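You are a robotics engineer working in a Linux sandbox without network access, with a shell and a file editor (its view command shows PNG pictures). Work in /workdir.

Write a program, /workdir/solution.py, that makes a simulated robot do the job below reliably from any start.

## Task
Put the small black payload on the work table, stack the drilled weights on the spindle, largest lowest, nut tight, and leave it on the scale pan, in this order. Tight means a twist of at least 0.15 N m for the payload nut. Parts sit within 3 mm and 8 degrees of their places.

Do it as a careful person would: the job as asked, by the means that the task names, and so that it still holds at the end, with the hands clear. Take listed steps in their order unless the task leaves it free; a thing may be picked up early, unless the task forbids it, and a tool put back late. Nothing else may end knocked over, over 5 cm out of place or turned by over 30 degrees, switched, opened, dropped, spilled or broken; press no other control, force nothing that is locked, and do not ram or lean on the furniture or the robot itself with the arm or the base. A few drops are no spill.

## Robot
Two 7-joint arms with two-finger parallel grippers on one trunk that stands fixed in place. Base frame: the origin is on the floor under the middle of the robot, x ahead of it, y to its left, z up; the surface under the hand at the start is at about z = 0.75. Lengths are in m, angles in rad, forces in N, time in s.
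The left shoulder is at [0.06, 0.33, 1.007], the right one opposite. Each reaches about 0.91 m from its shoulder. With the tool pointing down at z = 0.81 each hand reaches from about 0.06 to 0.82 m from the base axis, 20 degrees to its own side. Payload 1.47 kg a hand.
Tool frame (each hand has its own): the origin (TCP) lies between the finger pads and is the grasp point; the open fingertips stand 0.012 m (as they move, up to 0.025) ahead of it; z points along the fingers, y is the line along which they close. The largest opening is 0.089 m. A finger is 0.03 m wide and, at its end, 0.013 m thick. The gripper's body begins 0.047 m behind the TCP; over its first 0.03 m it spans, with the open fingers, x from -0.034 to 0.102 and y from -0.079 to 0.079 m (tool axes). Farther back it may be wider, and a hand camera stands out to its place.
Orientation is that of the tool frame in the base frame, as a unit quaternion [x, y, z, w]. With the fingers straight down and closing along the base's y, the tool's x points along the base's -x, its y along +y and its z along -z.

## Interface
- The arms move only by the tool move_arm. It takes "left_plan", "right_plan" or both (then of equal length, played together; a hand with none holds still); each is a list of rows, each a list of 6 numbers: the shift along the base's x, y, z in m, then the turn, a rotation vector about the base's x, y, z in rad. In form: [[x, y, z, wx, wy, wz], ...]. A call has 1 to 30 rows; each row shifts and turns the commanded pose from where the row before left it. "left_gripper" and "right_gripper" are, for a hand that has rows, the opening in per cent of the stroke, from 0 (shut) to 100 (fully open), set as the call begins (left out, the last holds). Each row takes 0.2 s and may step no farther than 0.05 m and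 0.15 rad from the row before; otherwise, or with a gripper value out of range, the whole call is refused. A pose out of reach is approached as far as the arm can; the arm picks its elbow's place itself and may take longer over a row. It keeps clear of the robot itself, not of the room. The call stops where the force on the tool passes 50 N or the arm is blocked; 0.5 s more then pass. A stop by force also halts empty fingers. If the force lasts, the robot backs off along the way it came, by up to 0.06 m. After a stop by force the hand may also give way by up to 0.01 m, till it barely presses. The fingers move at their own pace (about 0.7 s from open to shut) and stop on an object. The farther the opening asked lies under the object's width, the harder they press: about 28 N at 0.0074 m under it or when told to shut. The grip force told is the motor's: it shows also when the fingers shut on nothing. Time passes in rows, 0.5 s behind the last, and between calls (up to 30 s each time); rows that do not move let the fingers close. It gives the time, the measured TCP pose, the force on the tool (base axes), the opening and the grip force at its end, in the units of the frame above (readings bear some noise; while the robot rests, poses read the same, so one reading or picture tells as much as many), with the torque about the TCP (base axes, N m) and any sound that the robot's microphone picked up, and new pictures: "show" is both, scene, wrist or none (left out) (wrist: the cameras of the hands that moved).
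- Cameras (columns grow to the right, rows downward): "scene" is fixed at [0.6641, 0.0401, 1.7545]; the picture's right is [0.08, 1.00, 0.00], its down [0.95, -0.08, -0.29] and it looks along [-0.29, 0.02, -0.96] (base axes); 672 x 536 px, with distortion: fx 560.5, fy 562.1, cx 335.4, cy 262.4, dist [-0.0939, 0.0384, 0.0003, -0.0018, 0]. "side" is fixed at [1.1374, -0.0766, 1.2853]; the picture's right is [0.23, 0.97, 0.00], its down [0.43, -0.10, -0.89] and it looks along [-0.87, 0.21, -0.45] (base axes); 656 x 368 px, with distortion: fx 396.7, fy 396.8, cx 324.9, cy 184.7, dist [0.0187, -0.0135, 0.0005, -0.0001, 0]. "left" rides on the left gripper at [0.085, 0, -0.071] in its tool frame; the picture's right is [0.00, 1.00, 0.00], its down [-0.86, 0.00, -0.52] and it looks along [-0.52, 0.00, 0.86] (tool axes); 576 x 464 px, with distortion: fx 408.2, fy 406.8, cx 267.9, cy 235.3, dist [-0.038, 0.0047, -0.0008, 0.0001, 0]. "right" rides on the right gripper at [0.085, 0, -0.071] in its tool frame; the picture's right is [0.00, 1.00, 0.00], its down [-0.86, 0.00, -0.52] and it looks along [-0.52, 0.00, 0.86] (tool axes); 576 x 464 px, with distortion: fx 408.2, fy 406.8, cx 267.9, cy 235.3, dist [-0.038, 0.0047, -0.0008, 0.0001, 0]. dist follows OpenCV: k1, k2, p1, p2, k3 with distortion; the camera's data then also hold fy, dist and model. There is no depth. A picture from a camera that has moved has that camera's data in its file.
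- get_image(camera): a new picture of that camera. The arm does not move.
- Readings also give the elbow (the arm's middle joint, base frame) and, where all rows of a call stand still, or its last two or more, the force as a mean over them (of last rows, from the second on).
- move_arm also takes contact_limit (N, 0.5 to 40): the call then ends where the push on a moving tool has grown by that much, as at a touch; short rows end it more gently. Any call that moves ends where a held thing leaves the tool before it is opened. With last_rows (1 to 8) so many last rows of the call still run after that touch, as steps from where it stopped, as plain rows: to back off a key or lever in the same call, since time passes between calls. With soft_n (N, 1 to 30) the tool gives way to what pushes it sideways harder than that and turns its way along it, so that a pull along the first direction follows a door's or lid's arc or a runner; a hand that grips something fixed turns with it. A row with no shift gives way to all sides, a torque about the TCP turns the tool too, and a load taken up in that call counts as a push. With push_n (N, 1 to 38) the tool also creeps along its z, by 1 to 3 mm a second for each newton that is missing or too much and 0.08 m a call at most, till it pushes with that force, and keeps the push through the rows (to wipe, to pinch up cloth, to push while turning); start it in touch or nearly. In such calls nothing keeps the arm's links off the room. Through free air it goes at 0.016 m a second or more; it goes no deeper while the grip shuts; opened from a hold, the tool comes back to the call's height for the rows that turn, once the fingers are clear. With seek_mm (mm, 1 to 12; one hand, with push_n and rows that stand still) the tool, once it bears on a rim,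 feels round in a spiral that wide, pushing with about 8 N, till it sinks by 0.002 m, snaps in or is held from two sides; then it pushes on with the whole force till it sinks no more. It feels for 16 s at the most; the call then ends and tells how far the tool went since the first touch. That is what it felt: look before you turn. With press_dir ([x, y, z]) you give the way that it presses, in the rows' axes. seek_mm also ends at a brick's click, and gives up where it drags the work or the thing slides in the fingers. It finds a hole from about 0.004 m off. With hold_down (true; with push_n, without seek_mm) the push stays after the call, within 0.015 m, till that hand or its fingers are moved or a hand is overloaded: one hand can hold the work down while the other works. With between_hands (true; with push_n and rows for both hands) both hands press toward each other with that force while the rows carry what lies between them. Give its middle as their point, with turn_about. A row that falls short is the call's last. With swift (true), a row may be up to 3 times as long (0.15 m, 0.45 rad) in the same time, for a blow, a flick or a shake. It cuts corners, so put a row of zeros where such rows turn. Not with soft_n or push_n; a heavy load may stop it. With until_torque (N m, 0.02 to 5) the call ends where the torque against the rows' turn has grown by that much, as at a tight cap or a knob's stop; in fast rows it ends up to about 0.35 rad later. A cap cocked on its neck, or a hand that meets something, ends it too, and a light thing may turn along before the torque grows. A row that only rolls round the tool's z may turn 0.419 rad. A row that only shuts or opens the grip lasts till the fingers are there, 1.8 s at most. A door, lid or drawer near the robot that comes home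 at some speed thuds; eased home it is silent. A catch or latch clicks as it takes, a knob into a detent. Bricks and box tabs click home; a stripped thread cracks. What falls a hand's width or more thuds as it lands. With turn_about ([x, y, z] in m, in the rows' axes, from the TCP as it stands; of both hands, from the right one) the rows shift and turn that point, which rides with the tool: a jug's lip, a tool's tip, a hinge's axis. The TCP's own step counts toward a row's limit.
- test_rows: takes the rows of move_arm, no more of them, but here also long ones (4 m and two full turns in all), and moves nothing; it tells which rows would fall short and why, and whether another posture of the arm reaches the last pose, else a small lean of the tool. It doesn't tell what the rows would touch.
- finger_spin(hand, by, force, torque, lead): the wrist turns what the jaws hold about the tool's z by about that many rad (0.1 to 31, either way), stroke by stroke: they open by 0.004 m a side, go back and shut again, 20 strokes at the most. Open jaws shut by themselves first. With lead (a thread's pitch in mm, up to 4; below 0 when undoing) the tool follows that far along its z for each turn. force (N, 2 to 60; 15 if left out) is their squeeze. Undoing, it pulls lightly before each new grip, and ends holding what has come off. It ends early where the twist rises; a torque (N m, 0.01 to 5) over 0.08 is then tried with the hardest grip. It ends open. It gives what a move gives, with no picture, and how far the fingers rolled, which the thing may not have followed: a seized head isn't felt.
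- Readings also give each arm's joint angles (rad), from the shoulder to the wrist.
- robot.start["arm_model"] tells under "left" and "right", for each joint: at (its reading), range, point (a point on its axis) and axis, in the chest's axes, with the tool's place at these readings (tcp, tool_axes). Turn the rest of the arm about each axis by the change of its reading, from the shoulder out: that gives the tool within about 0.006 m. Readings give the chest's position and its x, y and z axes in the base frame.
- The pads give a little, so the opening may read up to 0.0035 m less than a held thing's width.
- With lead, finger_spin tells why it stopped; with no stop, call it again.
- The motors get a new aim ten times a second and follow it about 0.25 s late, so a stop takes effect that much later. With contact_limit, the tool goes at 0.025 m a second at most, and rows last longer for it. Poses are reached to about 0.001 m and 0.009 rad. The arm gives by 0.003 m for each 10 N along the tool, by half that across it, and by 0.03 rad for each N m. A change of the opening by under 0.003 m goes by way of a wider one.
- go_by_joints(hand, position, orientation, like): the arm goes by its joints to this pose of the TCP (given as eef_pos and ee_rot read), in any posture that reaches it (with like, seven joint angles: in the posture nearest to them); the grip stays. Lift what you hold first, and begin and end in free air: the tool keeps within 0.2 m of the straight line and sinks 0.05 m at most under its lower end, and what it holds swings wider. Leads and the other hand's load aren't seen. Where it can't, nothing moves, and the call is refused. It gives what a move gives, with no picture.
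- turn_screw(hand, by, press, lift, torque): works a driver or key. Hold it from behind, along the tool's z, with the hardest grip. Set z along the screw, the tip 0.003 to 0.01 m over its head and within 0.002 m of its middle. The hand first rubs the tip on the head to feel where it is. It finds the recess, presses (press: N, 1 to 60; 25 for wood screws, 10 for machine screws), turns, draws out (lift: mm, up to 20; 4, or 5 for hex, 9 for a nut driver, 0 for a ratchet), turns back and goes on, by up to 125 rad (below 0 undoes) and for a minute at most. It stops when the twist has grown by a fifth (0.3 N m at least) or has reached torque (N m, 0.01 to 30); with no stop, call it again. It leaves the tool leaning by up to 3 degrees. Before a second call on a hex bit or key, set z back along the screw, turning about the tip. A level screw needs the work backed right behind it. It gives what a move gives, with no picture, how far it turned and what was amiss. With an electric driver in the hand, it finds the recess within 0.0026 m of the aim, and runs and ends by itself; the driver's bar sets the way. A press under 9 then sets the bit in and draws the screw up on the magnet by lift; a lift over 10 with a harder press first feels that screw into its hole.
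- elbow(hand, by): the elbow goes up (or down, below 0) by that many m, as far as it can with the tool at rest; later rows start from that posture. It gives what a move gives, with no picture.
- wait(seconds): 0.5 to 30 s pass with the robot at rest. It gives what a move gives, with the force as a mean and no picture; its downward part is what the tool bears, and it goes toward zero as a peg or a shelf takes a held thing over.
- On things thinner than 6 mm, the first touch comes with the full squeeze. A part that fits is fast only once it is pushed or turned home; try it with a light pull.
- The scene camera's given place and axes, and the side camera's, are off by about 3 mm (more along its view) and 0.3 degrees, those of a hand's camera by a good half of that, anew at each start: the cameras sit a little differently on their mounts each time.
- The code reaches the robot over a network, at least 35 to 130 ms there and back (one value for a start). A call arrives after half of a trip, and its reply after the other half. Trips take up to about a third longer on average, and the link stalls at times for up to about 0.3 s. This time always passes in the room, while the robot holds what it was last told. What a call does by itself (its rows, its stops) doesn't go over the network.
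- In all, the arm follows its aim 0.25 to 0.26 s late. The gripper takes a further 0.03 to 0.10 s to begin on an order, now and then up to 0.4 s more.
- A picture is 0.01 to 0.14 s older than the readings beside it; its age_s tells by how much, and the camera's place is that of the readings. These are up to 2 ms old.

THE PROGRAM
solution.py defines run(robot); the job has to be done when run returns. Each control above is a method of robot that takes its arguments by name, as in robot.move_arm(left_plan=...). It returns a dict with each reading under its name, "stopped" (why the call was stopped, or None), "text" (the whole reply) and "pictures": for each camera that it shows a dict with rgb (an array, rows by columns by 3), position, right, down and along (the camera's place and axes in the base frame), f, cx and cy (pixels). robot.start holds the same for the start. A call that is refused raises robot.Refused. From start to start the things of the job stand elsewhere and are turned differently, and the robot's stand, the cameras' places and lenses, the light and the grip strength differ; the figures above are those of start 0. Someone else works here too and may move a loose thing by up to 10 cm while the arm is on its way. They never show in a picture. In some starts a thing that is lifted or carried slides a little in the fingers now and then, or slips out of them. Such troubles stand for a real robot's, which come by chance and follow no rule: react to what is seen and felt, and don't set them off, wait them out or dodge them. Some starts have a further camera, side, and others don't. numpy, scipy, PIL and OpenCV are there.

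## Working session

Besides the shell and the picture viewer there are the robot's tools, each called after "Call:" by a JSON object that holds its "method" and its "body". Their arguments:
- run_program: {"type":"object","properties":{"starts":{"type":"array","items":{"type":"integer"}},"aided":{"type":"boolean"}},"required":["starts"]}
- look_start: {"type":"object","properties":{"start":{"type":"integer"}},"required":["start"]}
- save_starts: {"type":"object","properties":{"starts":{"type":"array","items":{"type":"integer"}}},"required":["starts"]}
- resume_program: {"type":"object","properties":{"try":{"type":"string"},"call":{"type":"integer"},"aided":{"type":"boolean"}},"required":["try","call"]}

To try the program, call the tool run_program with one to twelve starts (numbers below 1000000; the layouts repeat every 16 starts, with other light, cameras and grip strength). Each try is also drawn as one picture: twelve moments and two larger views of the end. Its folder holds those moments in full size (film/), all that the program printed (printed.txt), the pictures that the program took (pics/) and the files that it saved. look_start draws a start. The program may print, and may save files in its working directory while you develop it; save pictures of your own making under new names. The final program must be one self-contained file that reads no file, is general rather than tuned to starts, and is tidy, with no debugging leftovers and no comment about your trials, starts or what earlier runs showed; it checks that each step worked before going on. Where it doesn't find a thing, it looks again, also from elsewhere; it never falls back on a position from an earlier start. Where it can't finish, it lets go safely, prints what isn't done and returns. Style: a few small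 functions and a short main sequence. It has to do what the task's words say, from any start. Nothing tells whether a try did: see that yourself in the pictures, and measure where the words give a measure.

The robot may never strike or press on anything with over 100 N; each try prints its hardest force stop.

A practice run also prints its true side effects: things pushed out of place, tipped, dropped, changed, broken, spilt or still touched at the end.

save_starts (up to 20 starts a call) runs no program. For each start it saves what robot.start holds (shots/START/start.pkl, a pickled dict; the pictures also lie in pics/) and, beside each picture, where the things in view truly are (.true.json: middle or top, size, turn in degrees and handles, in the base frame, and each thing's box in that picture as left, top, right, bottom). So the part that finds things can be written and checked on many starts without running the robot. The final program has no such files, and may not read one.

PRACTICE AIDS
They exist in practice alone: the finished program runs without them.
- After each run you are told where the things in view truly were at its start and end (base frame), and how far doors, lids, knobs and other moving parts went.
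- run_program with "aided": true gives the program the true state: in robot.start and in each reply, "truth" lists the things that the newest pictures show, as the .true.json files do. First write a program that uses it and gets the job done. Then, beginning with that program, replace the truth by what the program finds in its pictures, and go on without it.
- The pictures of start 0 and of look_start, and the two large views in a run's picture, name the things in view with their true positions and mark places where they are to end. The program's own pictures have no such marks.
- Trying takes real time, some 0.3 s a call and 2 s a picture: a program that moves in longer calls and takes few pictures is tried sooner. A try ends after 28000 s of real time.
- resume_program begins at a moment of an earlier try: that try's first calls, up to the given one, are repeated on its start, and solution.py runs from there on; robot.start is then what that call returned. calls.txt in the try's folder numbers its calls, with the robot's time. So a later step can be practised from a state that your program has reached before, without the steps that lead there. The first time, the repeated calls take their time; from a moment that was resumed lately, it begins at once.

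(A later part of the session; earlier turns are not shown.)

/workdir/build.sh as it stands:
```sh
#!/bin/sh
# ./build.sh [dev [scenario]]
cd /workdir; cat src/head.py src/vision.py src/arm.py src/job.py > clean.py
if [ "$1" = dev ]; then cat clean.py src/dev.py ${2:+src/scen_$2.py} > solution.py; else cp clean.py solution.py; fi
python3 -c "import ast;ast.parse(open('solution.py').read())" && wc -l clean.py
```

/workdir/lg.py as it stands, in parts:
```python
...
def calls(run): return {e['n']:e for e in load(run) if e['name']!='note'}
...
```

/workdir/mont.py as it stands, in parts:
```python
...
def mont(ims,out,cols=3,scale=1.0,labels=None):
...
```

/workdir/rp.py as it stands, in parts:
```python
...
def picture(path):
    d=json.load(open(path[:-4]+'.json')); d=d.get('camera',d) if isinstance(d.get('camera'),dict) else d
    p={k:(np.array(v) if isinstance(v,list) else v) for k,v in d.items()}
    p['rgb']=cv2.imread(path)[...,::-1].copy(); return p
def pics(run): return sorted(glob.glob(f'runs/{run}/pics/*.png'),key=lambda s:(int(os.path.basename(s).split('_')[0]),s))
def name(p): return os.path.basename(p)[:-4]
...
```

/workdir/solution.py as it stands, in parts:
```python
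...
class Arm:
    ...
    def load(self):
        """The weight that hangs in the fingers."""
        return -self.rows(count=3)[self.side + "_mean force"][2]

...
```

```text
truly, at the end (base frame, m): small black payload middle [0.636, 0.227, 0.768], turned 9.0 degrees; work table top [0.657, -0.15, 0.75], turned 0.0 degrees; scale pan top [0.494, 0.227, 0.857], turned 0.0 degrees; payload spindle middle [0.491, 0.227, 0.892], turned 172.0 degrees; large drilled weight middle [0.491, 0.227, 0.877], turned 173.0 degrees; medium drilled weight middle [0.491, 0.227, 0.896], turned 8.0 degrees; small drilled weight middle [0.492, 0.226, 0.911], turned -48.0 degrees; payload nut middle [0.491, 0.227, 0.924], turned -16.0 degrees; lid middle [0.27, -0.485, 0.96], turned -55.0 degrees; water bottle middle [0.27, -0.485, 0.856], turned -55.0 degrees; ballast tub middle [0.378, -0.462, 0.793], turned 28.0 degrees; jar lid middle [0.585, -0.415, 0.834], turned -35.0 degrees; lab beaker middle [0.418, -0.312, 0.797], turned 65.0 degrees; unit key middle [0.518, 0.097, 0.821], slid to -0.0 (shut 0.0, open 0.001)
truly, parts that move: scale power switch turns from -12 (shut) to 12 (open) degrees: 12 at the start, 12 to 12 on the way, 12 at the end; zero key slides from 0 (shut) to 1 (open) mm: -0 at the start, -0 to -0 on the way, -0 at the end; tare key slides from 0 (shut) to 1 (open) mm: -0 at the start, -0 to -0 on the way, -0 at the end; pieces key slides from 0 (shut) to 1 (open) mm: -0 at the start, -0 to -0 on the way, -0 at the end; unit key slides from 0 (shut) to 1 (open) mm: -0 at the start, -0 to -0 on the way, -0 at the end; memory plus key slides from 0 (shut) to 1 (open) mm: -0 at the start, -0 to -0 on the way, -0 at the end; cal key slides from 0 (shut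) to 1 (open) mm: -0 at the start, -0 to -0 on the way, -0 at the end; weight case lid turns from 0 (shut) to 105 (open) degrees: -0 at the start, -0 to -0 on the way, -0 at the end
Could not put the large weight on the spindle: the spindle is not where it was seen.
The nut is tight: 0.20 N m.
Done.

start 108: the program ran to its end; ended at 966 s after 408 calls; force stops 0; side effects: none; picture: runs/043_start108/film.png
truly, at the start (base frame, m): small black payload middle [0.508, 0.263, 0.875], turned 7.0 degrees; work table top [0.657, -0.15, 0.75], turned 0.0 degrees; scale pan top [0.511, 0.267, 0.857], turned -1.0 degrees; payload spindle middle [0.27, 0.14, 0.785], turned -157.0 degrees; large drilled weight middle [0.463, 0.019, 0.76], turned 59.0 degrees; medium drilled weight middle [0.681, 0.003, 0.758], turned -166.0 degrees; small drilled weight middle [0.281, -0.03, 0.756], turned -173.0 degrees; payload nut middle [0.592, 0.011, 0.757], turned 19.0 degrees; two kilo iron weight middle [0.396, 0.263, 0.879], turned 35.0 degrees; steel scale pan middle [0.455, 0.268, 0.851], turned -1.0 degrees; scale power switch middle [0.337, 0.234, 0.805], turned to 12.0 degrees (shut -12.0, open 12.0); bench scale middle [0.455, 0.242, 0.802], turned -1.0 degrees; zero key middle [0.497, 0.136, 0.821], slid to -0.0 (shut 0.0, open 0.001); tare key middle [0.515, 0.136, 0.821], slid to -0.0 (shut 0.0, open 0.001); unit key middle [0.533, 0.136, 0.821], slid to -0.0 (shut 0.0, open 0.001); pieces key middle [0.491, 0.122, 0.809], slid to -0.0 (shut 0.0, open 0.001)
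truly, at the end (base frame, m): small black payload middle [0.655, 0.259, 0.768], turned 6.0 degrees; work table top [0.657, -0.15, 0.75], turned 0.0 degrees; scale pan top [0.511, 0.267, 0.857], turned -1.0 degrees; payload spindle middle [0.511, 0.264, 0.892], turned -102.0 degrees; large drilled weight middle [0.51, 0.264, 0.877], turned 137.0 degrees; medium drilled weight middle [0.511, 0.264, 0.896], turned -101.0 degrees; small drilled weight middle [0.511, 0.264, 0.911], turned 52.0 degrees; payload nut middle [0.511, 0.264, 0.924], turned 46.0 degrees; lid middle [0.27, -0.485, 0.96], turned -55.0 degrees; water bottle middle [0.27, -0.485, 0.856], turned -55.0 degrees; ballast tub middle [0.378, -0.462, 0.793], turned 28.0 degrees; jar lid middle [0.585, -0.415, 0.834], turned -35.0 degrees; lab beaker middle [0.418, -0.312, 0.797], turned 65.0 degrees; unit key middle [0.533, 0.136, 0.821], slid to -0.0 (shut 0.0, open 0.001); tare key middle [0.515, 0.136, 0.821], slid to -0.0 (shut 0.0, open 0.001)
truly, parts that move: scale power switch turns from -12 (shut) to 12 (open) degrees: 12 at the start, 12 to 12 on the way, 12 at the end; zero key slides from 0 (shut) to 1 (open) mm: -0 at the start, -0 to -0 on the way, -0 at the end; tare key slides from 0 (shut) to 1 (open) mm: -0 at the start, -0 to -0 on the way, -0 at the end; unit key slides from 0 (shut) to 1 (open) mm: -0 at the start, -0 to -0 on the way, -0 at the end; pieces key slides from 0 (shut) to 1 (open) mm: -0 at the start, -0 to -0 on the way, -0 at the end; memory plus key slides from 0 (shut) to 1 (open) mm: -0 at the start, -0 to -0 on the way, -0 at the end; cal key slides from 0 (shut) to 1 (open) mm: -0 at the start, -0 to -0 on the way, -0 at the end; weight case lid turns from 0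 (shut) to 105 (open) degrees: -0 at the start, -0 to -0 on the way, -0 at the end
Could not put the large weight on the spindle: the fingers missed the spindle.
Could not put the medium weight on the spindle: the medium weight slipped out of the fingers.
Could not put the medium weight on the spindle: the medium weight slipped out of the fingers.
Could not put the medium weight on the spindle: the medium weight slipped out of the fingers.
Could not put the small weight on the spindle: the small weight slipped out of the fingers.
The nut is tight: 0.27 N m.
Done.

start 109: the program ran to its end; ended at 508 s after 238 calls; force stops 0; side effects: none; picture: runs/043_start109/film.png
truly, at the start (base frame, m): small black payload middle [0.595, 0.263, 0.875], turned 14.0 degrees; work table top [0.757, -0.15, 0.75], turned 0.0 degrees; scale pan top [0.599, 0.268, 0.857], turned 6.0 degrees; payload spindle middle [0.461, 0.004, 0.785], turned 167.0 degrees; large drilled weight middle [0.592, 0.021, 0.76], turned -156.0 degrees; medium drilled weight middle [0.319, -0.03, 0.758], turned -174.0 degrees; small drilled weight middle [0.726, -0.041, 0.756], turned -65.0 degrees; payload nut middle [0.75, 0.135, 0.757], turned 66.0 degrees; one kilo iron weight middle [0.4, -0.136, 0.773], turned 4.0 degrees; two kilo iron weight middle [0.485, 0.25, 0.879], turned 42.0 degrees; five hundred gram iron weight middle [0.496, -0.128, 0.769], turned -6.0 degrees; wooden weight tray middle [0.49, -0.135, 0.758], turned 0.0 degrees; scale power switch middle [0.43, 0.213, 0.805], turned to 12.0 degrees (shut -12.0, open 12.0); steel scale pan middle [0.543, 0.262, 0.851], turned 6.0 degrees; steel weighing bowl middle [0.4, -0.3, 0.774], turned 0.0 degrees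; hundred gram iron weight middle [0.568, -0.106, 0.764], turned -12.0 degrees
truly, at the end (base frame, m): small black payload middle [0.734, 0.3, 0.768], turned 14.0 degrees; work table top [0.757, -0.15, 0.75], turned 0.0 degrees; scale pan top [0.599, 0.268, 0.857], turned 6.0 degrees; payload spindle middle [0.598, 0.262, 0.892], turned -142.0 degrees; large drilled weight middle [0.598, 0.261, 0.877], turned -105.0 degrees; medium drilled weight middle [0.598, 0.261, 0.896], turned -123.0 degrees; small drilled weight middle [0.598, 0.263, 0.911], turned -147.0 degrees; payload nut middle [0.598, 0.262, 0.924], turned 85.0 degrees; lid middle [0.37, -0.485, 0.96], turned -55.0 degrees; water bottle middle [0.37, -0.485, 0.856], turned -55.0 degrees; two kilo iron weight middle [0.485, 0.25, 0.879], turned 42.0 degrees; unit key middle [0.637, 0.141, 0.821], slid to -0.0 (shut 0.0, open 0.001); tare key middle [0.619, 0.139, 0.821], slid to -0.0 (shut 0.0, open 0.001); zero key middle [0.601, 0.137, 0.821], slid to -0.0 (shut 0.0, open 0.001); steel scale pan middle [0.543, 0.262, 0.851], turned 6.0 degrees; ballast tub middle [0.478, -0.462, 0.793], turned 28.0 degrees
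truly, parts that move: scale power switch turns from -12 (shut) to 12 (open) degrees: 12 at the start, 12 to 12 on the way, 12 at the end; unit key slides from 0 (shut) to 1 (open) mm: -0 at the start, -0 to -0 on the way, -0 at the end; tare key slides from 0 (shut) to 1 (open) mm: -0 at the start, -0 to -0 on the way, -0 at the end; zero key slides from 0 (shut) to 1 (open) mm: -0 at the start, -0 to -0 on the way, -0 at the end; pieces key slides from 0 (shut) to 1 (open) mm: -0 at the start, -0 to -0 on the way, -0 at the end; cal key slides from 0 (shut) to 1 (open) mm: -0 at the start, -0 to -0 on the way, -0 at the end; memory plus key slides from 0 (shut) to 1 (open) mm: -0 at the start, -0 to -0 on the way, -0 at the end; weight case lid turns from 0 (shut) to 105 (open) degrees: -0 at the start, -0 to -0 on the way, -0 at the end
The nut is tight: 0.29 N m.
Done.

start 110: the program ran to its end; ended at 812 s after 324 calls; force stops 0; side effects: none; picture: runs/043_start110/film.png
truly, at the start (base frame, m): small black payload middle [0.502, 0.333, 0.875], turned -4.0 degrees; work table top [0.707, -0.05, 0.75], turned 0.0 degrees; scale pan top [0.506, 0.337, 0.857], turned -12.0 degrees; payload spindle middle [0.37, 0.1, 0.785], turned -170.0 degrees; large drilled weight middle [0.442, 0.083, 0.76], turned 5.0 degrees; medium drilled weight middle [0.595, 0.081, 0.758], turned 167.0 degrees; small drilled weight middle [0.637, 0.238, 0.756], turned 95.0 degrees; payload nut middle [0.536, 0.102, 0.757], turned -136.0 degrees; two kilo iron weight middle [0.392, 0.355, 0.879], turned 24.0 degrees; steel scale pan middle [0.451, 0.348, 0.851], turned -12.0 degrees; scale power switch middle [0.329, 0.337, 0.805], turned to 12.0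 degrees (shut -12.0, open 12.0); bench scale middle [0.446, 0.323, 0.802], turned -12.0 degrees; zero key middle [0.468, 0.211, 0.821], slid to -0.0 (shut 0.0, open 0.001); tare key middle [0.485, 0.208, 0.821], slid to -0.0 (shut 0.0, open 0.001); pieces key middle [0.46, 0.198, 0.809], slid to -0.0 (shut 0.0, open 0.001); unit key middle [0.503, 0.204, 0.821], slid to -0.0 (shut 0.0, open 0.001)
truly, at the end (base frame, m): small black payload middle [0.657, 0.34, 0.768], turned -40.0 degrees; scale pan top [0.506, 0.337, 0.857], turned -12.0 degrees; payload spindle middle [0.506, 0.33, 0.892], turned -120.0 degrees; large drilled weight middle [0.507, 0.331, 0.877], turned 55.0 degrees; medium drilled weight middle [0.507, 0.331, 0.896], turned -130.0 degrees; small drilled weight middle [0.506, 0.331, 0.911], turned -53.0 degrees; payload nut middle [0.506, 0.33, 0.924], turned -115.0 degrees; lid middle [0.32, -0.385, 0.96], turned -55.0 degrees; water bottle middle [0.32, -0.385, 0.856], turned -55.0 degrees; pencil middle [0.351, -0.599, 0.825], turned 1.0 degrees; ballast tub middle [0.428, -0.362, 0.793], turned 28.0 degrees; pen pot middle [0.335, -0.6, 0.799], turned 0.0 degrees
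truly, parts that move: scale power switch turns from -12 (shut) to 12 (open) degrees: 12 at the start, 12 to 12 on the way, 12 at the end; zero key slides from 0 (shut) to 1 (open) mm: -0 at the start, -0 to -0 on the way, -0 at the end; tare key slides from 0 (shut) to 1 (open) mm: -0 at the start, -0 to -0 on the way, -0 at the end; pieces key slides from 0 (shut) to 1 (open) mm: -0 at the start, -0 to -0 on the way, -0 at the end; unit key slides from 0 (shut) to 1 (open) mm: -0 at the start, -0 to -0 on the way, -0 at the end; memory plus key slides from 0 (shut) to 1 (open) mm: -0 at the start, -0 to -0 on the way, -0 at the end; cal key slides from 0 (shut) to 1 (open) mm: -0 at the start, -0 to -0 on the way, -0 at the end; weight case lid turns from 0 (shut) to 105 (open) degrees: -0 at the start, -0 to -0 on the way, -0 at the end
Could not put the payload on the table: the payload slipped out of the fingers.
Could not put the medium weight on the spindle: the medium weight slipped out of the fingers.
Could not put the small weight on the spindle: the small weight slipped out of the fingers.
The nut is tight: 0.25 N m.
Done.

start 111: the program ran to its end; ended at 1155 s after 491 calls; force stops 0; side effects: none; picture: runs/043_start111/film.png
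truly, at the start (base frame, m): small black payload middle [0.508, 0.28, 0.875], turned 10.0 degrees; work table top [0.657, -0.1, 0.75], turned 0.0 degrees; scale pan top [0.511, 0.284, 0.857], turned 2.0 degrees; payload spindle middle [0.261, 0.047, 0.785], turned -88.0 degrees; large drilled weight middle [0.362, 0.057, 0.76], turned -53.0 degrees; medium drilled weight middle [0.541, 0.066, 0.758], turned -61.0 degrees; small drilled weight middle [0.647, 0.141, 0.756], turned -14.0 degrees; payload nut middle [0.448, 0.037, 0.757], turned 167.0 degrees; two kilo iron weight middle [0.396, 0.275, 0.879], turned 38.0 degrees; steel scale pan middle [0.455, 0.283, 0.851], turned 2.0 degrees; scale power switch middle [0.339, 0.243, 0.805], turned to 12.0 degrees (shut -12.0, open 12.0); bench scale middle [0.456, 0.256, 0.802], turned 2.0 degrees; zero key middle [0.504, 0.154, 0.821], slid to -0.0 (shut 0.0, open 0.001); tare key middle [0.522, 0.154, 0.821], slid to -0.0 (shut 0.0, open 0.001); pieces key middle [0.499, 0.139, 0.809], slid to -0.0 (shut 0.0, open 0.001); unit key middle [0.54, 0.155, 0.821], slid to -0.0 (shut 0.0, open 0.001)
truly, at the end (base frame, m): small black payload middle [0.652, 0.284, 0.768], turned 9.0 degrees; scale pan top [0.511, 0.284, 0.857], turned 2.0 degrees; payload spindle middle [0.511, 0.278, 0.892], turned 175.0 degrees; large drilled weight middle [0.512, 0.278, 0.877], turned -147.0 degrees; medium drilled weight middle [0.51, 0.278, 0.896], turned -3.0 degrees; small drilled weight middle [0.511, 0.278, 0.911], turned 94.0 degrees; payload nut middle [0.511, 0.278, 0.924], turned 33.0 degrees; lid middle [0.27, -0.435, 0.96], turned -55.0 degrees; water bottle middle [0.27, -0.435, 0.856], turned -55.0 degrees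; ballast tub middle [0.378, -0.412, 0.793], turned 28.0 degrees; pencil middle [0.301, -0.649, 0.825], turned 1.0 degrees; jar lid middle [0.585, -0.365, 0.834], turned -35.0 degrees; unit key middle [0.54, 0.155, 0.821], slid to -0.0 (shut 0.0, open 0.001); tare key middle [0.522, 0.154, 0.821], slid to -0.0 (shut 0.0, open 0.001)
truly, parts that move: scale power switch turns from -12 (shut) to 12 (open) degrees: 12 at the start, 12 to 12 on the way, 12 at the end; zero key slides from 0 (shut) to 1 (open) mm: -0 at the start, -0 to -0 on the way, -0 at the end; tare key slides from 0 (shut) to 1 (open) mm: -0 at the start, -0 to -0 on the way, -0 at the end; pieces key slides from 0 (shut) to 1 (open) mm: -0 at the start, -0 to -0 on the way, -0 at the end; unit key slides from 0 (shut) to 1 (open) mm: -0 at the start, -0 to -0 on the way, -0 at the end; memory plus key slides from 0 (shut) to 1 (open) mm: -0 at the start, -0 to -0 on the way, -0 at the end; cal key slides from 0 (shut) to 1 (open) mm: -0 at the start, -0 to -0 on the way, -0 at the end; weight case lid turns from 0 (shut) to 105 (open) degrees: -0 at the start, -0 to -0 on the way, -0 at the end
Could not put the large weight on the spindle: the large weight slipped out of the fingers.
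Could not put the small weight on the spindle: the small weight slipped out of the fingers.
Could not put the small weight on the spindle: the small weight slipped out of the fingers.
Could not put the small weight on the spindle: the small weight slipped out of the fingers.
Could not put the small weight on the spindle: the small weight slipped out of the fingers.
Could not put the small weight on the spindle: the small weight slipped out of the fingers.
The nut is tight: 0.24 N m.
Done.

start 112: the program ran to its end; ended at 696 s after 335 calls; force stops 0; side effects: none; picture: runs/043_start112/film.png
truly, at the start (base frame, m): small black payload middle [0.493, 0.222, 0.875], turned 9.0 degrees; work table top [0.657, -0.15, 0.75], turned 0.0 degrees; scale pan top [0.496, 0.227, 0.857], turned 1.0 degrees; payload spindle middle [0.253, 0.024, 0.785], turned -87.0 degrees; large drilled weight middle [0.364, -0.011, 0.76], turned -25.0 degrees; medium drilled weight middle [0.614, 0.081, 0.758], turned 144.0 degrees; small drilled weight middle [0.477, 0.005, 0.756], turned -152.0 degrees; payload nut middle [0.619, -0.069, 0.757], turned 48.0 degrees; two kilo iron weight middle [0.382, 0.218, 0.879], turned 37.0 degrees; five hundred gram iron weight middle [0.396, -0.128, 0.769], turned -6.0 degrees; one kilo iron weight middle [0.3, -0.136, 0.773], turned 4.0 degrees; steel scale pan middle [0.44, 0.226, 0.851], turned 1.0 degrees; hundred gram iron weight middle [0.468, -0.106, 0.764], turned -12.0 degrees; wooden weight tray middle [0.39, -0.135, 0.758], turned 0.0 degrees; zero key middle [0.488, 0.096, 0.821], slid to -0.0 (shut 0.0, open 0.001); pieces key middle [0.483, 0.081, 0.809], slid to -0.0 (shut 0.0, open 0.001)
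truly, at the end (base frame, m): small black payload middle [0.637, 0.221, 0.768], turned 9.0 degrees; work table top [0.657, -0.15, 0.75], turned 0.0 degrees; scale pan top [0.496, 0.227, 0.857], turned 1.0 degrees; payload spindle middle [0.48, 0.222, 0.892], turned -156.0 degrees; large drilled weight middle [0.48, 0.221, 0.877], turned -116.0 degrees; medium drilled weight middle [0.48, 0.221, 0.896], turned -94.0 degrees; small drilled weight middle [0.481, 0.221, 0.911], turned 104.0 degrees; payload nut middle [0.48, 0.222, 0.924], turned -87.0 degrees; lid middle [0.27, -0.485, 0.96], turned -55.0 degrees; water bottle middle [0.27, -0.485, 0.856], turned -55.0 degrees; ballast tub middle [0.378, -0.462, 0.793], turned 28.0 degrees; jar lid middle [0.585, -0.415, 0.834], turned -35.0 degrees; lab beaker middle [0.418, -0.312, 0.797], turned 65.0 degrees; unit key middle [0.524, 0.097, 0.821], slid to -0.0 (shut 0.0, open 0.001); tare key middle [0.506, 0.096, 0.821], slid to -0.0 (shut 0.0, open 0.001)
truly, parts that move: zero key slides from 0 (shut) to 1 (open) mm: -0 at the start, -0 to -0 on the way, -0 at the end; pieces key slides from 0 (shut) to 1 (open) mm: -0 at the start, -0 to -0 on the way, -0 at the end; scale power switch turns from -12 (shut) to 12 (open) degrees: 12 at the start, 12 to 12 on the way, 12 at the end; unit key slides from 0 (shut) to 1 (open) mm: -0 at the start, -0 to -0 on the way, -0 at the end; tare key slides from 0 (shut) to 1 (open) mm: -0 at the start, -0 to -0 on the way, -0 at the end; memory plus key slides from 0 (shut) to 1 (open) mm: -0 at the start, -0 to -0 on the way, -0 at the end; cal key slides from 0 (shut) to 1 (open) mm: -0 at the start, -0 to -0 on the way, -0 at the end; weight case lid turns from 0 (shut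) to 105 (open) degrees: -0 at the start, -0 to -0 on the way, -0 at the end
Could not put the medium weight on the spindle: the medium weight slipped out of the fingers.
Could not put the medium weight on the spindle: the medium weight would not go on the rod.
The nut is tight: 0.24 N m.
Done.

start 113: the program ran to its end; ended at 1220 s after 580 calls; force stops 0; side effects: none; picture: runs/043_start113/film.png
truly, at the start (base frame, m): small black payload middle [0.662, 0.182, 0.875], turned 13.0 degrees; work table top [0.807, -0.2, 0.75], turned 0.0 degrees; scale pan top [0.665, 0.186, 0.857], turned 5.0 degrees; payload spindle middle [0.415, 0.111, 0.785], turned 2.0 degrees; large drilled weight middle [0.42, -0.033, 0.76], turned 83.0 degrees; medium drilled weight middle [0.511, -0.038, 0.758], turned 174.0 degrees; small drilled weight middle [0.725, -0.133, 0.756], turned -4.0 degrees; payload nut middle [0.613, -0.087, 0.757], turned -92.0 degrees; two kilo iron weight middle [0.551, 0.171, 0.879], turned 40.0 degrees; scale power switch middle [0.495, 0.136, 0.805], turned to 12.0 degrees (shut -12.0, open 12.0); steel scale pan middle [0.609, 0.182, 0.851], turned 5.0 degrees; one kilo iron weight middle [0.45, -0.186, 0.773], turned 4.0 degrees; bench scale middle [0.611, 0.155, 0.802], turned 5.0 degrees; zero key middle [0.664, 0.055, 0.821], slid to -0.0 (shut 0.0, open 0.001); five hundred gram iron weight middle [0.546, -0.178, 0.769], turned -6.0 degrees; pieces key middle [0.66, 0.04, 0.809], slid to -0.0 (shut 0.0, open 0.001)
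truly, at the end (base frame, m): small black payload middle [0.418, 0.212, 0.768], turned 173.0 degrees; work table top [0.807, -0.2, 0.75], turned 0.0 degrees; scale pan top [0.665, 0.186, 0.857], turned 5.0 degrees; payload spindle middle [0.663, 0.179, 0.892], turned 42.0 degrees; large drilled weight middle [0.663, 0.18, 0.877], turned 96.0 degrees; medium drilled weight middle [0.664, 0.179, 0.896], turned -150.0 degrees; small drilled weight middle [0.664, 0.18, 0.911], turned 177.0 degrees; payload nut middle [0.663, 0.179, 0.924], turned -116.0 degrees; lid middle [0.42, -0.535, 0.96], turned -55.0 degrees; water bottle middle [0.42, -0.535, 0.856], turned -55.0 degrees; two kilo iron weight middle [0.551, 0.171, 0.879], turned 40.0 degrees; steel scale pan middle [0.609, 0.182, 0.851], turned 5.0 degrees; zero key middle [0.664, 0.055, 0.821], slid to -0.0 (shut 0.0, open 0.001); tare key middle [0.682, 0.057, 0.821], slid to -0.0 (shut 0.0, open 0.001); unit key middle [0.7, 0.058, 0.821], slid to -0.0 (shut 0.0, open 0.001); pieces key middle [0.66, 0.04, 0.809], slid to -0.0 (shut 0.0, open 0.001)
truly, parts that move: scale power switch turns from -12 (shut) to 12 (open) degrees: 12 at the start, 12 to 12 on the way, 12 at the end; zero key slides from 0 (shut) to 1 (open) mm: -0 at the start, -0 to -0 on the way, -0 at the end; pieces key slides from 0 (shut) to 1 (open) mm: -0 at the start, -0 to -0 on the way, -0 at the end; tare key slides from 0 (shut) to 1 (open) mm: -0 at the start, -0 to -0 on the way, -0 at the end; unit key slides from 0 (shut) to 1 (open) mm: -0 at the start, -0 to -0 on the way, -0 at the end; memory plus key slides from 0 (shut) to 1 (open) mm: -0 at the start, -0 to -0 on the way, -0 at the end; cal key slides from 0 (shut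) to 1 (open) mm: -0 at the start, -0 to -0 on the way, -0 at the end; weight case lid turns from 0 (shut) to 105 (open) degrees: -0 at the start, -0 to -0 on the way, -0 at the end
Could not put the large weight on the spindle: the large weight slipped out of the fingers.
Could not put the small weight on the spindle: the small weight would not go on the rod.
Could not put the nut on the spindle: the nut slipped out of the fingers.
Could not tighten the nut: the nut has not caught the thread.
Could not tighten the nut: the nut slipped out of the fingers.
Could not tighten the nut: the nut slipped out of the fingers.
The nut is tight: 0.25 N m.
Done.

start 114: the program ran to its end; ended at 517 s after 239 calls; force stops 0; side effects: none; picture: runs/043_start114/film.png
truly, at the start (base frame, m): small black payload middle [0.59, 0.218, 0.875], turned 12.0 degrees; work table top [0.757, -0.2, 0.75], turned 0.0 degrees; scale pan top [0.594, 0.223, 0.857], turned 4.0 degrees; payload spindle middle [0.553, -0.05, 0.785], turned -127.0 degrees; large drilled weight middle [0.452, -0.011, 0.76], turned -137.0 degrees; medium drilled weight middle [0.721, 0.062, 0.758], turned -130.0 degrees; small drilled weight middle [0.727, -0.103, 0.756], turned -105.0 degrees; payload nut middle [0.381, -0.034, 0.757], turned -44.0 degrees; two kilo iron weight middle [0.48, 0.209, 0.879], turned 40.0 degrees; steel scale pan middle [0.538, 0.219, 0.851], turned 4.0 degrees; scale power switch middle [0.423, 0.175, 0.805], turned to 12.0 degrees (shut -12.0, open 12.0); bench scale middle [0.54, 0.193, 0.802], turned 4.0 degrees; zero key middle [0.591, 0.092, 0.821], slid to -0.0 (shut 0.0, open 0.001); tare key middle [0.609, 0.093, 0.821], slid to -0.0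 (shut 0.0, open 0.001); one kilo iron weight middle [0.4, -0.186, 0.773], turned 4.0 degrees; pieces key middle [0.587, 0.077, 0.809], slid to -0.0 (shut 0.0, open 0.001)
truly, at the end (base frame, m): small black payload middle [0.736, 0.22, 0.768], turned 12.0 degrees; scale pan top [0.594, 0.223, 0.857], turned 4.0 degrees; payload spindle middle [0.591, 0.22, 0.892], turned -77.0 degrees; large drilled weight middle [0.591, 0.221, 0.877], turned -88.0 degrees; medium drilled weight middle [0.592, 0.221, 0.896], turned -80.0 degrees; small drilled weight middle [0.592, 0.221, 0.911], turned -111.0 degrees; payload nut middle [0.591, 0.22, 0.924], turned -31.0 degrees; lid middle [0.37, -0.535, 0.96], turned -55.0 degrees; water bottle middle [0.37, -0.535, 0.856], turned -55.0 degrees; two kilo iron weight middle [0.48, 0.209, 0.879], turned 40.0 degrees; steel scale pan middle [0.538, 0.219, 0.851], turned 4.0 degrees; unit key middle [0.627, 0.094, 0.821], slid to -0.0 (shut 0.0, open 0.001); tare key middle [0.609, 0.093, 0.821], slid to -0.0 (shut 0.0, open 0.001); zero key middle [0.591, 0.092, 0.821], slid to -0.0 (shut 0.0, open 0.001); ballast tub middle [0.478, -0.512, 0.793], turned 28.0 degrees; cal key middle [0.623, 0.079, 0.809], slid to -0.0 (shut 0.0, open 0.001)
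truly, parts that move: scale power switch turns from -12 (shut) to 12 (open) degrees: 12 at the start, 12 to 12 on the way, 12 at the end; zero key slides from 0 (shut) to 1 (open) mm: -0 at the start, -0 to -0 on the way, -0 at the end; tare key slides from 0 (shut) to 1 (open) mm: -0 at the start, -0 to -0 on the way, -0 at the end; pieces key slides from 0 (shut) to 1 (open) mm: -0 at the start, -0 to -0 on the way, -0 at the end; unit key slides from 0 (shut) to 1 (open) mm: -0 at the start, -0 to -0 on the way, -0 at the end; cal key slides from 0 (shut) to 1 (open) mm: -0 at the start, -0 to -0 on the way, -0 at the end; memory plus key slides from 0 (shut) to 1 (open) mm: -0 at the start, -0 to -0 on the way, -0 at the end; weight case lid turns from 0 (shut) to 105 (open) degrees: -0 at the start, -0 to -0 on the way, -0 at the end
The nut is tight: 0.30 N m.
Done.

start 115: the program ran to its end; ended at 583 s after 264 calls; force stops 0; side effects: none; picture: runs/043_start115/film.png
truly, at the start (base frame, m): small black payload middle [0.512, 0.266, 0.875], turned 9.0 degrees; work table top [0.707, -0.15, 0.75], turned 0.0 degrees; scale pan top [0.516, 0.271, 0.857], turned 1.0 degrees; payload spindle middle [0.376, -0.003, 0.785], turned -121.0 degrees; large drilled weight middle [0.289, 0.192, 0.76], turned -21.0 degrees; medium drilled weight middle [0.538, 0.043, 0.758], turned -12.0 degrees; small drilled weight middle [0.684, 0.056, 0.756], turned 106.0 degrees; payload nut middle [0.672, -0.08, 0.757], turned 146.0 degrees; two kilo iron weight middle [0.401, 0.262, 0.879], turned 37.0 degrees; steel scale pan middle [0.46, 0.27, 0.851], turned 1.0 degrees; scale power switch middle [0.343, 0.231, 0.805], turned to 12.0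 degrees (shut -12.0, open 12.0); one kilo iron weight middle [0.35, -0.136, 0.773], turned 4.0 degrees; five hundred gram iron weight middle [0.446, -0.128, 0.769], turned -6.0 degrees; bench scale middle [0.46, 0.243, 0.802], turned 1.0 degrees; zero key middle [0.507, 0.14, 0.821], slid to -0.0 (shut 0.0, open 0.001); tare key middle [0.524, 0.14, 0.821], slid to -0.0 (shut 0.0, open 0.001)
truly, at the end (base frame, m): small black payload middle [0.652, 0.266, 0.768], turned 9.0 degrees; scale pan top [0.516, 0.271, 0.857], turned 1.0 degrees; payload spindle middle [0.515, 0.266, 0.892], turned -64.0 degrees; large drilled weight middle [0.515, 0.266, 0.877], turned 36.0 degrees; medium drilled weight middle [0.515, 0.266, 0.896], turned 44.0 degrees; small drilled weight middle [0.515, 0.265, 0.911], turned -137.0 degrees; payload nut middle [0.515, 0.266, 0.924], turned 174.0 degrees; lid middle [0.32, -0.485, 0.96], turned -55.0 degrees; water bottle middle [0.32, -0.485, 0.856], turned -55.0 degrees; ballast tub middle [0.428, -0.462, 0.793], turned 28.0 degrees; unit key middle [0.542, 0.14, 0.821], slid to -0.0 (shut 0.0, open 0.001); tare key middle [0.524, 0.14, 0.821], slid to -0.0 (shut 0.0, open 0.001); lab beaker middle [0.468, -0.312, 0.797], turned 65.0 degrees; zero key middle [0.507, 0.14, 0.821], slid to -0.0 (shut 0.0, open 0.001)
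truly, parts that move: scale power switch turns from -12 (shut) to 12 (open) degrees: 12 at the start, 12 to 12 on the way, 12 at the end; zero key slides from 0 (shut) to 1 (open) mm: -0 at the start, -0 to -0 on the way, -0 at the end; tare key slides from 0 (shut) to 1 (open) mm: -0 at the start, -0 to -0 on the way, -0 at the end; unit key slides from 0 (shut) to 1 (open) mm: -0 at the start, -0 to -0 on the way, -0 at the end; pieces key slides from 0 (shut) to 1 (open) mm: -0 at the start, -0 to -0 on the way, -0 at the end; memory plus key slides from 0 (shut) to 1 (open) mm: -0 at the start, -0 to -0 on the way, -0 at the end; cal key slides from 0 (shut) to 1 (open) mm: -0 at the start, -0 to -0 on the way, -0 at the end; weight case lid turns from 0 (shut) to 105 (open) degrees: -0 at the start, -0 to -0 on the way, -0 at the end
Could not put the small weight on the spindle: the small weight slipped out of the fingers.
The nut is tight: 0.26 N m.
Done.
```

View /workdir/runs/043_start111/film.png

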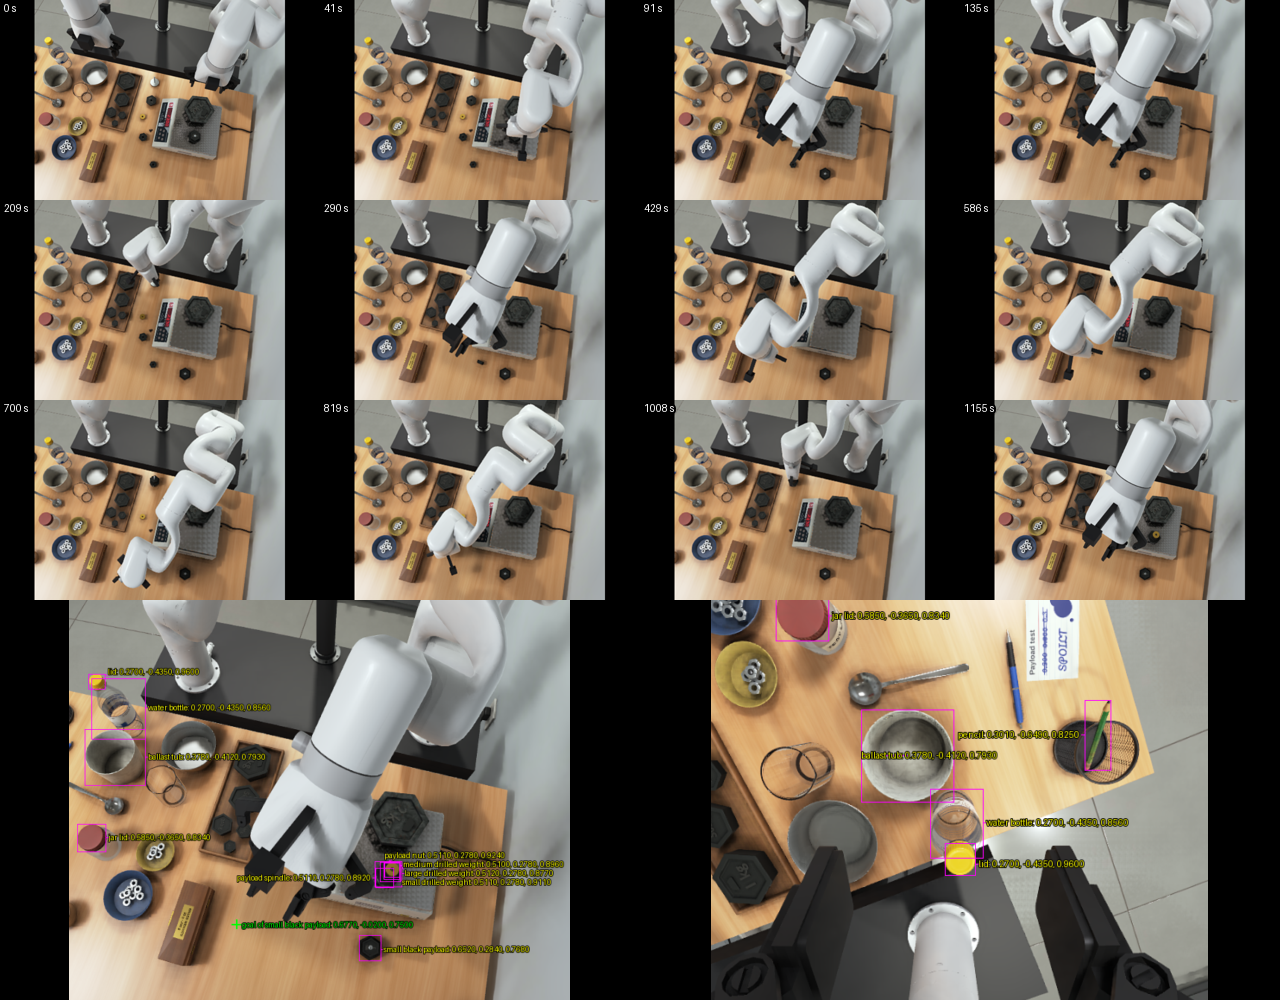

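```bash
cd /workdir; ls runs/043_start111 runs/043_start111/film; sed -n 1,5p runs/043_start111/calls.txt | cut -c1-250; grep -n -i "left the tool" runs/043_start*/calls.txt | cut -c1-200 | head -30; cat rp.py
```

```text
runs/043_start111:
calls.txt
film
film.png
pics
printed.txt
solution.py

runs/043_start111/film:
00_0s.png
01_41s.png
02_91s.png
03_135s.png
04_209s.png
05_290s.png
06_429s.png
07_586s.png
08_700s.png
09_819s.png
10_1008s.png
11_1155s.png
1 3.6 s go_by_joints
2 7.3 s go_by_joints
3 9.6 s go_by_joints
4 10.4 s move_arm
5 13.7 s go_by_joints
"""replay helper for runs without log.pkl"""
import json, glob, os, pickle, numpy as np, cv2
np.set_printoptions(suppress=True, linewidth=200, precision=4)
import clean as S
def picture(path):
    d=json.load(open(path[:-4]+'.json')); d=d.get('camera',d) if isinstance(d.get('camera'),dict) else d
    p={k:(np.array(v) if isinstance(v,list) else v) for k,v in d.items()}
    p['rgb']=cv2.imread(path)[...,::-1].copy(); return p
def pics(run): return sorted(glob.glob(f'runs/{run}/pics/*.png'),key=lambda s:(int(os.path.basename(s).split('_')[0]),s))
def name(p): return os.path.basename(p)[:-4]
class Fake:
    Refused=RuntimeError
    def __init__(s,k): s.start=pickle.load(open(f'shots/{k%16}/start.pkl','rb'))
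def bench(run):
    k=int(run.split('start')[1]); b=S.Bench(Fake(k)); P=pics(run)
    views=[S.View(picture(p)) for p in P if not name(p).startswith('000')][:5]
    pay=S.find(views,S.PAYLOAD,[S.PAN]); b.places={part:S.find(views,part) for part in (S.SPINDLE,*S.SEATS)}
    b.table=S.Table(views+[S.View(picture(f'runs/{run}/pics/000_scene.png'))],pay.foot,b.places)
    b.places[S.PAYLOAD],b.pan_spot=pay,pay.foot; b.left.wall=max(b.left.wall,b.table.left_edge)+0.005
    return b
```

```bash
cd /workdir; cp solution.py final_v9.py; md5sum solution.py; ./build.sh dev
```

```text
613490b9efdc405b2252dcefa1b878ac  solution.py
1175 clean.py
```

Call:
{"method": "run_program", "body": {"starts": [111,108,113], "aided": true}}

```text
start 111: the program ran to its end; ended at 620 s after 279 calls; force stops 0; side effects: none; picture: runs/044_start111/film.png
truly, at the start (base frame, m): small black payload middle [0.508, 0.28, 0.875], turned 10.0 degrees; work table top [0.657, -0.1, 0.75], turned 0.0 degrees; scale pan top [0.511, 0.284, 0.857], turned 2.0 degrees; payload spindle middle [0.261, 0.047, 0.785], turned -88.0 degrees; large drilled weight middle [0.362, 0.057, 0.76], turned -53.0 degrees; medium drilled weight middle [0.541, 0.066, 0.758], turned -61.0 degrees; small drilled weight middle [0.647, 0.141, 0.756], turned -14.0 degrees; payload nut middle [0.448, 0.037, 0.757], turned 167.0 degrees; two kilo iron weight middle [0.396, 0.275, 0.879], turned 38.0 degrees; steel scale pan middle [0.455, 0.283, 0.851], turned 2.0 degrees; scale power switch middle [0.339, 0.243, 0.805], turned to 12.0 degrees (shut -12.0, open 12.0); bench scale middle [0.456, 0.256, 0.802], turned 2.0 degrees; zero key middle [0.504, 0.154, 0.821], slid to -0.0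 (shut 0.0, open 0.001); tare key middle [0.522, 0.154, 0.821], slid to -0.0 (shut 0.0, open 0.001); pieces key middle [0.499, 0.139, 0.809], slid to -0.0 (shut 0.0, open 0.001); unit key middle [0.54, 0.155, 0.821], slid to -0.0 (shut 0.0, open 0.001)
truly, at the end (base frame, m): small black payload middle [0.651, 0.284, 0.768], turned 10.0 degrees; scale pan top [0.511, 0.284, 0.857], turned 2.0 degrees; payload spindle middle [0.511, 0.277, 0.892], turned -22.0 degrees; large drilled weight middle [0.511, 0.278, 0.877], turned 32.0 degrees; medium drilled weight middle [0.512, 0.277, 0.896], turned -1.0 degrees; small drilled weight middle [0.511, 0.277, 0.911], turned 147.0 degrees; payload nut middle [0.511, 0.277, 0.924], turned -150.0 degrees; lid middle [0.27, -0.435, 0.96], turned -55.0 degrees; water bottle middle [0.27, -0.435, 0.856], turned -55.0 degrees; ballast tub middle [0.378, -0.412, 0.793], turned 28.0 degrees; pencil middle [0.301, -0.649, 0.825], turned 1.0 degrees; jar lid middle [0.585, -0.365, 0.834], turned -35.0 degrees; unit key middle [0.54, 0.155, 0.821], slid to -0.0 (shut 0.0, open 0.001); tare key middle [0.522, 0.154, 0.821], slid to -0.0 (shut 0.0, open 0.001)
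truly, parts that move: scale power switch turns from -12 (shut) to 12 (open) degrees: 12 at the start, 12 to 12 on the way, 12 at the end; zero key slides from 0 (shut) to 1 (open) mm: -0 at the start, -0 to -0 on the way, -0 at the end; tare key slides from 0 (shut) to 1 (open) mm: -0 at the start, -0 to -0 on the way, -0 at the end; pieces key slides from 0 (shut) to 1 (open) mm: -0 at the start, -0 to -0 on the way, -0 at the end; unit key slides from 0 (shut) to 1 (open) mm: -0 at the start, -0 to -0 on the way, -0 at the end; memory plus key slides from 0 (shut) to 1 (open) mm: -0 at the start, -0 to -0 on the way, -0 at the end; cal key slides from 0 (shut) to 1 (open) mm: -0 at the start, -0 to -0 on the way, -0 at the end; weight case lid turns from 0 (shut) to 105 (open) degrees: -0 at the start, -0 to -0 on the way, -0 at the end
Could not put the medium weight on the spindle: the medium weight slipped out of the fingers.
The nut is tight: 0.24 N m.
Done.

start 108: the program ran to its end; ended at 645 s after 297 calls; force stops 0; side effects: none; picture: runs/044_start108/film.png
truly, at the start (base frame, m): small black payload middle [0.508, 0.263, 0.875], turned 7.0 degrees; work table top [0.657, -0.15, 0.75], turned 0.0 degrees; scale pan top [0.511, 0.267, 0.857], turned -1.0 degrees; payload spindle middle [0.27, 0.14, 0.785], turned -157.0 degrees; large drilled weight middle [0.463, 0.019, 0.76], turned 59.0 degrees; medium drilled weight middle [0.681, 0.003, 0.758], turned -166.0 degrees; small drilled weight middle [0.281, -0.03, 0.756], turned -173.0 degrees; payload nut middle [0.592, 0.011, 0.757], turned 19.0 degrees; two kilo iron weight middle [0.396, 0.263, 0.879], turned 35.0 degrees; steel scale pan middle [0.455, 0.268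, 0.851], turned -1.0 degrees; scale power switch middle [0.337, 0.234, 0.805], turned to 12.0 degrees (shut -12.0, open 12.0); bench scale middle [0.455, 0.242, 0.802], turned -1.0 degrees; zero key middle [0.497, 0.136, 0.821], slid to -0.0 (shut 0.0, open 0.001); tare key middle [0.515, 0.136, 0.821], slid to -0.0 (shut 0.0, open 0.001); unit key middle [0.533, 0.136, 0.821], slid to -0.0 (shut 0.0, open 0.001); pieces key middle [0.491, 0.122, 0.809], slid to -0.0 (shut 0.0, open 0.001)
truly, at the end (base frame, m): small black payload middle [0.655, 0.259, 0.768], turned 6.0 degrees; scale pan top [0.511, 0.267, 0.857], turned -1.0 degrees; payload spindle middle [0.51, 0.264, 0.892], turned -99.0 degrees; large drilled weight middle [0.511, 0.264, 0.877], turned 119.0 degrees; medium drilled weight middle [0.511, 0.264, 0.896], turned -126.0 degrees; small drilled weight middle [0.511, 0.264, 0.911], turned -158.0 degrees; payload nut middle [0.51, 0.264, 0.924], turned 54.0 degrees; lid middle [0.27, -0.485, 0.96], turned -55.0 degrees; water bottle middle [0.27, -0.485, 0.856], turned -55.0 degrees; ballast tub middle [0.378, -0.462, 0.793], turned 28.0 degrees; jar lid middle [0.585, -0.415, 0.834], turned -35.0 degrees; lab beaker middle [0.418, -0.312, 0.797], turned 65.0 degrees; unit key middle [0.533, 0.136, 0.821], slid to -0.0 (shut 0.0, open 0.001); tare key middle [0.515, 0.136, 0.821], slid to -0.0 (shut 0.0, open 0.001)
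truly, parts that move: scale power switch turns from -12 (shut) to 12 (open) degrees: 12 at the start, 12 to 12 on the way, 12 at the end; zero key slides from 0 (shut) to 1 (open) mm: -0 at the start, -0 to -0 on the way, -0 at the end; tare key slides from 0 (shut) to 1 (open) mm: -0 at the start, -0 to -0 on the way, -0 at the end; unit key slides from 0 (shut) to 1 (open) mm: -0 at the start, -0 to -0 on the way, -0 at the end; pieces key slides from 0 (shut) to 1 (open) mm: -0 at the start, -0 to -0 on the way, -0 at the end; memory plus key slides from 0 (shut) to 1 (open) mm: -0 at the start, -0 to -0 on the way, -0 at the end; cal key slides from 0 (shut) to 1 (open) mm: -0 at the start, -0 to -0 on the way, -0 at the end; weight case lid turns from 0 (shut) to 105 (open) degrees: -0 at the start, -0 to -0 on the way, -0 at the end
Could not put the large weight on the spindle: the large weight touched something while it was carried.
Could not put the nut on the spindle: the nut slipped out of the fingers.
The nut is tight: 0.26 N m.
Done.

start 113: the program ran to its end; ended at 656 s after 297 calls; force stops 0; side effects: none; picture: runs/044_start113/film.png
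truly, at the start (base frame, m): small black payload middle [0.662, 0.182, 0.875], turned 13.0 degrees; work table top [0.807, -0.2, 0.75], turned 0.0 degrees; scale pan top [0.665, 0.186, 0.857], turned 5.0 degrees; payload spindle middle [0.415, 0.111, 0.785], turned 2.0 degrees; large drilled weight middle [0.42, -0.033, 0.76], turned 83.0 degrees; medium drilled weight middle [0.511, -0.038, 0.758], turned 174.0 degrees; small drilled weight middle [0.725, -0.133, 0.756], turned -4.0 degrees; payload nut middle [0.613, -0.087, 0.757], turned -92.0 degrees; two kilo iron weight middle [0.551, 0.171, 0.879], turned 40.0 degrees; scale power switch middle [0.495, 0.136, 0.805], turned to 12.0 degrees (shut -12.0, open 12.0); steel scale pan middle [0.609, 0.182, 0.851], turned 5.0 degrees; one kilo iron weight middle [0.45, -0.186, 0.773], turned 4.0 degrees; bench scale middle [0.611, 0.155, 0.802], turned 5.0 degrees; zero key middle [0.664, 0.055, 0.821], slid to -0.0 (shut 0.0, open 0.001); five hundred gram iron weight middle [0.546, -0.178, 0.769], turned -6.0 degrees; pieces key middle [0.66, 0.04, 0.809], slid to -0.0 (shut 0.0, open 0.001)
truly, at the end (base frame, m): small black payload middle [0.418, 0.211, 0.768], turned 172.0 degrees; work table top [0.807, -0.2, 0.75], turned 0.0 degrees; scale pan top [0.665, 0.186, 0.857], turned 5.0 degrees; payload spindle middle [0.664, 0.18, 0.892], turned 46.0 degrees; large drilled weight middle [0.663, 0.179, 0.877], turned 127.0 degrees; medium drilled weight middle [0.664, 0.179, 0.896], turned -122.0 degrees; small drilled weight middle [0.663, 0.18, 0.911], turned -97.0 degrees; payload nut middle [0.664, 0.18, 0.924], turned -139.0 degrees; lid middle [0.42, -0.535, 0.96], turned -55.0 degrees; water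 bottle middle [0.42, -0.535, 0.856], turned -55.0 degrees; two kilo iron weight middle [0.551, 0.171, 0.879], turned 40.0 degrees; steel scale pan middle [0.609, 0.182, 0.851], turned 5.0 degrees; zero key middle [0.664, 0.055, 0.821], slid to -0.0 (shut 0.0, open 0.001); tare key middle [0.682, 0.057, 0.821], slid to -0.0 (shut 0.0, open 0.001); unit key middle [0.7, 0.058, 0.821], slid to -0.0 (shut 0.0, open 0.001); pieces key middle [0.66, 0.04, 0.809], slid to -0.0 (shut 0.0, open 0.001)
truly, parts that move: scale power switch turns from -12 (shut) to 12 (open) degrees: 12 at the start, 12 to 12 on the way, 12 at the end; zero key slides from 0 (shut) to 1 (open) mm: -0 at the start, -0 to -0 on the way, -0 at the end; pieces key slides from 0 (shut) to 1 (open) mm: -0 at the start, -0 to -0 on the way, -0 at the end; tare key slides from 0 (shut) to 1 (open) mm: -0 at the start, -0 to -0 on the way, -0 at the end; unit key slides from 0 (shut) to 1 (open) mm: -0 at the start, -0 to -0 on the way, -0 at the end; memory plus key slides from 0 (shut) to 1 (open) mm: -0 at the start, -0 to -0 on the way, -0 at the end; cal key slides from 0 (shut) to 1 (open) mm: -0 at the start, -0 to -0 on the way, -0 at the end; weight case lid turns from 0 (shut) to 105 (open) degrees: -0 at the start, -0 to -0 on the way, -0 at the end
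Could not put the nut on the spindle: the nut has shifted in the fingers.
Could not tighten the nut: the bolted stack slipped out of the fingers.
The nut is tight: 0.24 N m.
Done.
```

```bash
cd /workdir; ./build.sh; md5sum solution.py; cat > t111.py <<'E'
from rp import *; from mont import mont
run='043_start111'
T={int(l.split()[0]):float(l.split()[1]) for l in open(f'runs/{run}/calls.txt')}
P=pics(run); print(len(P), [name(p) for p in P[:6]])
sel=[]
for p in P:
    d=json.load(open(p[:-4]+'.json'))
    pic=picture(p)
    if 'scene' not in p and 'side' not in p and pic['position'][2]<0.9: sel.append(p)
print([ (name(p),picture(p)['position'].round(3).tolist()) for p in sel])
mont([cv2.imread(p) for p in sel[:12]],'viz/a.png',4,0.6,[name(p) for p in sel[:12]])
E
./py t111.py
```

```text
1175 clean.py
613490b9efdc405b2252dcefa1b878ac  solution.py
94 ['000_left', '000_right', '000_scene', '000_side', '005_right', '008_right']
[('077_right', [0.326, -0.027, 0.845]), ('103_left', [0.442, -0.028, 0.823]), ('123_left', [0.587, -0.019, 0.835]), ('143_left', [0.715, 0.211, 0.838]), ('212_left', [0.726, 0.029, 0.849]), ('351_left', [0.682, -0.022, 0.847]), ('374_left', [0.687, 0.073, 0.849]), ('393_left', [0.49, -0.036, 0.847])]
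```

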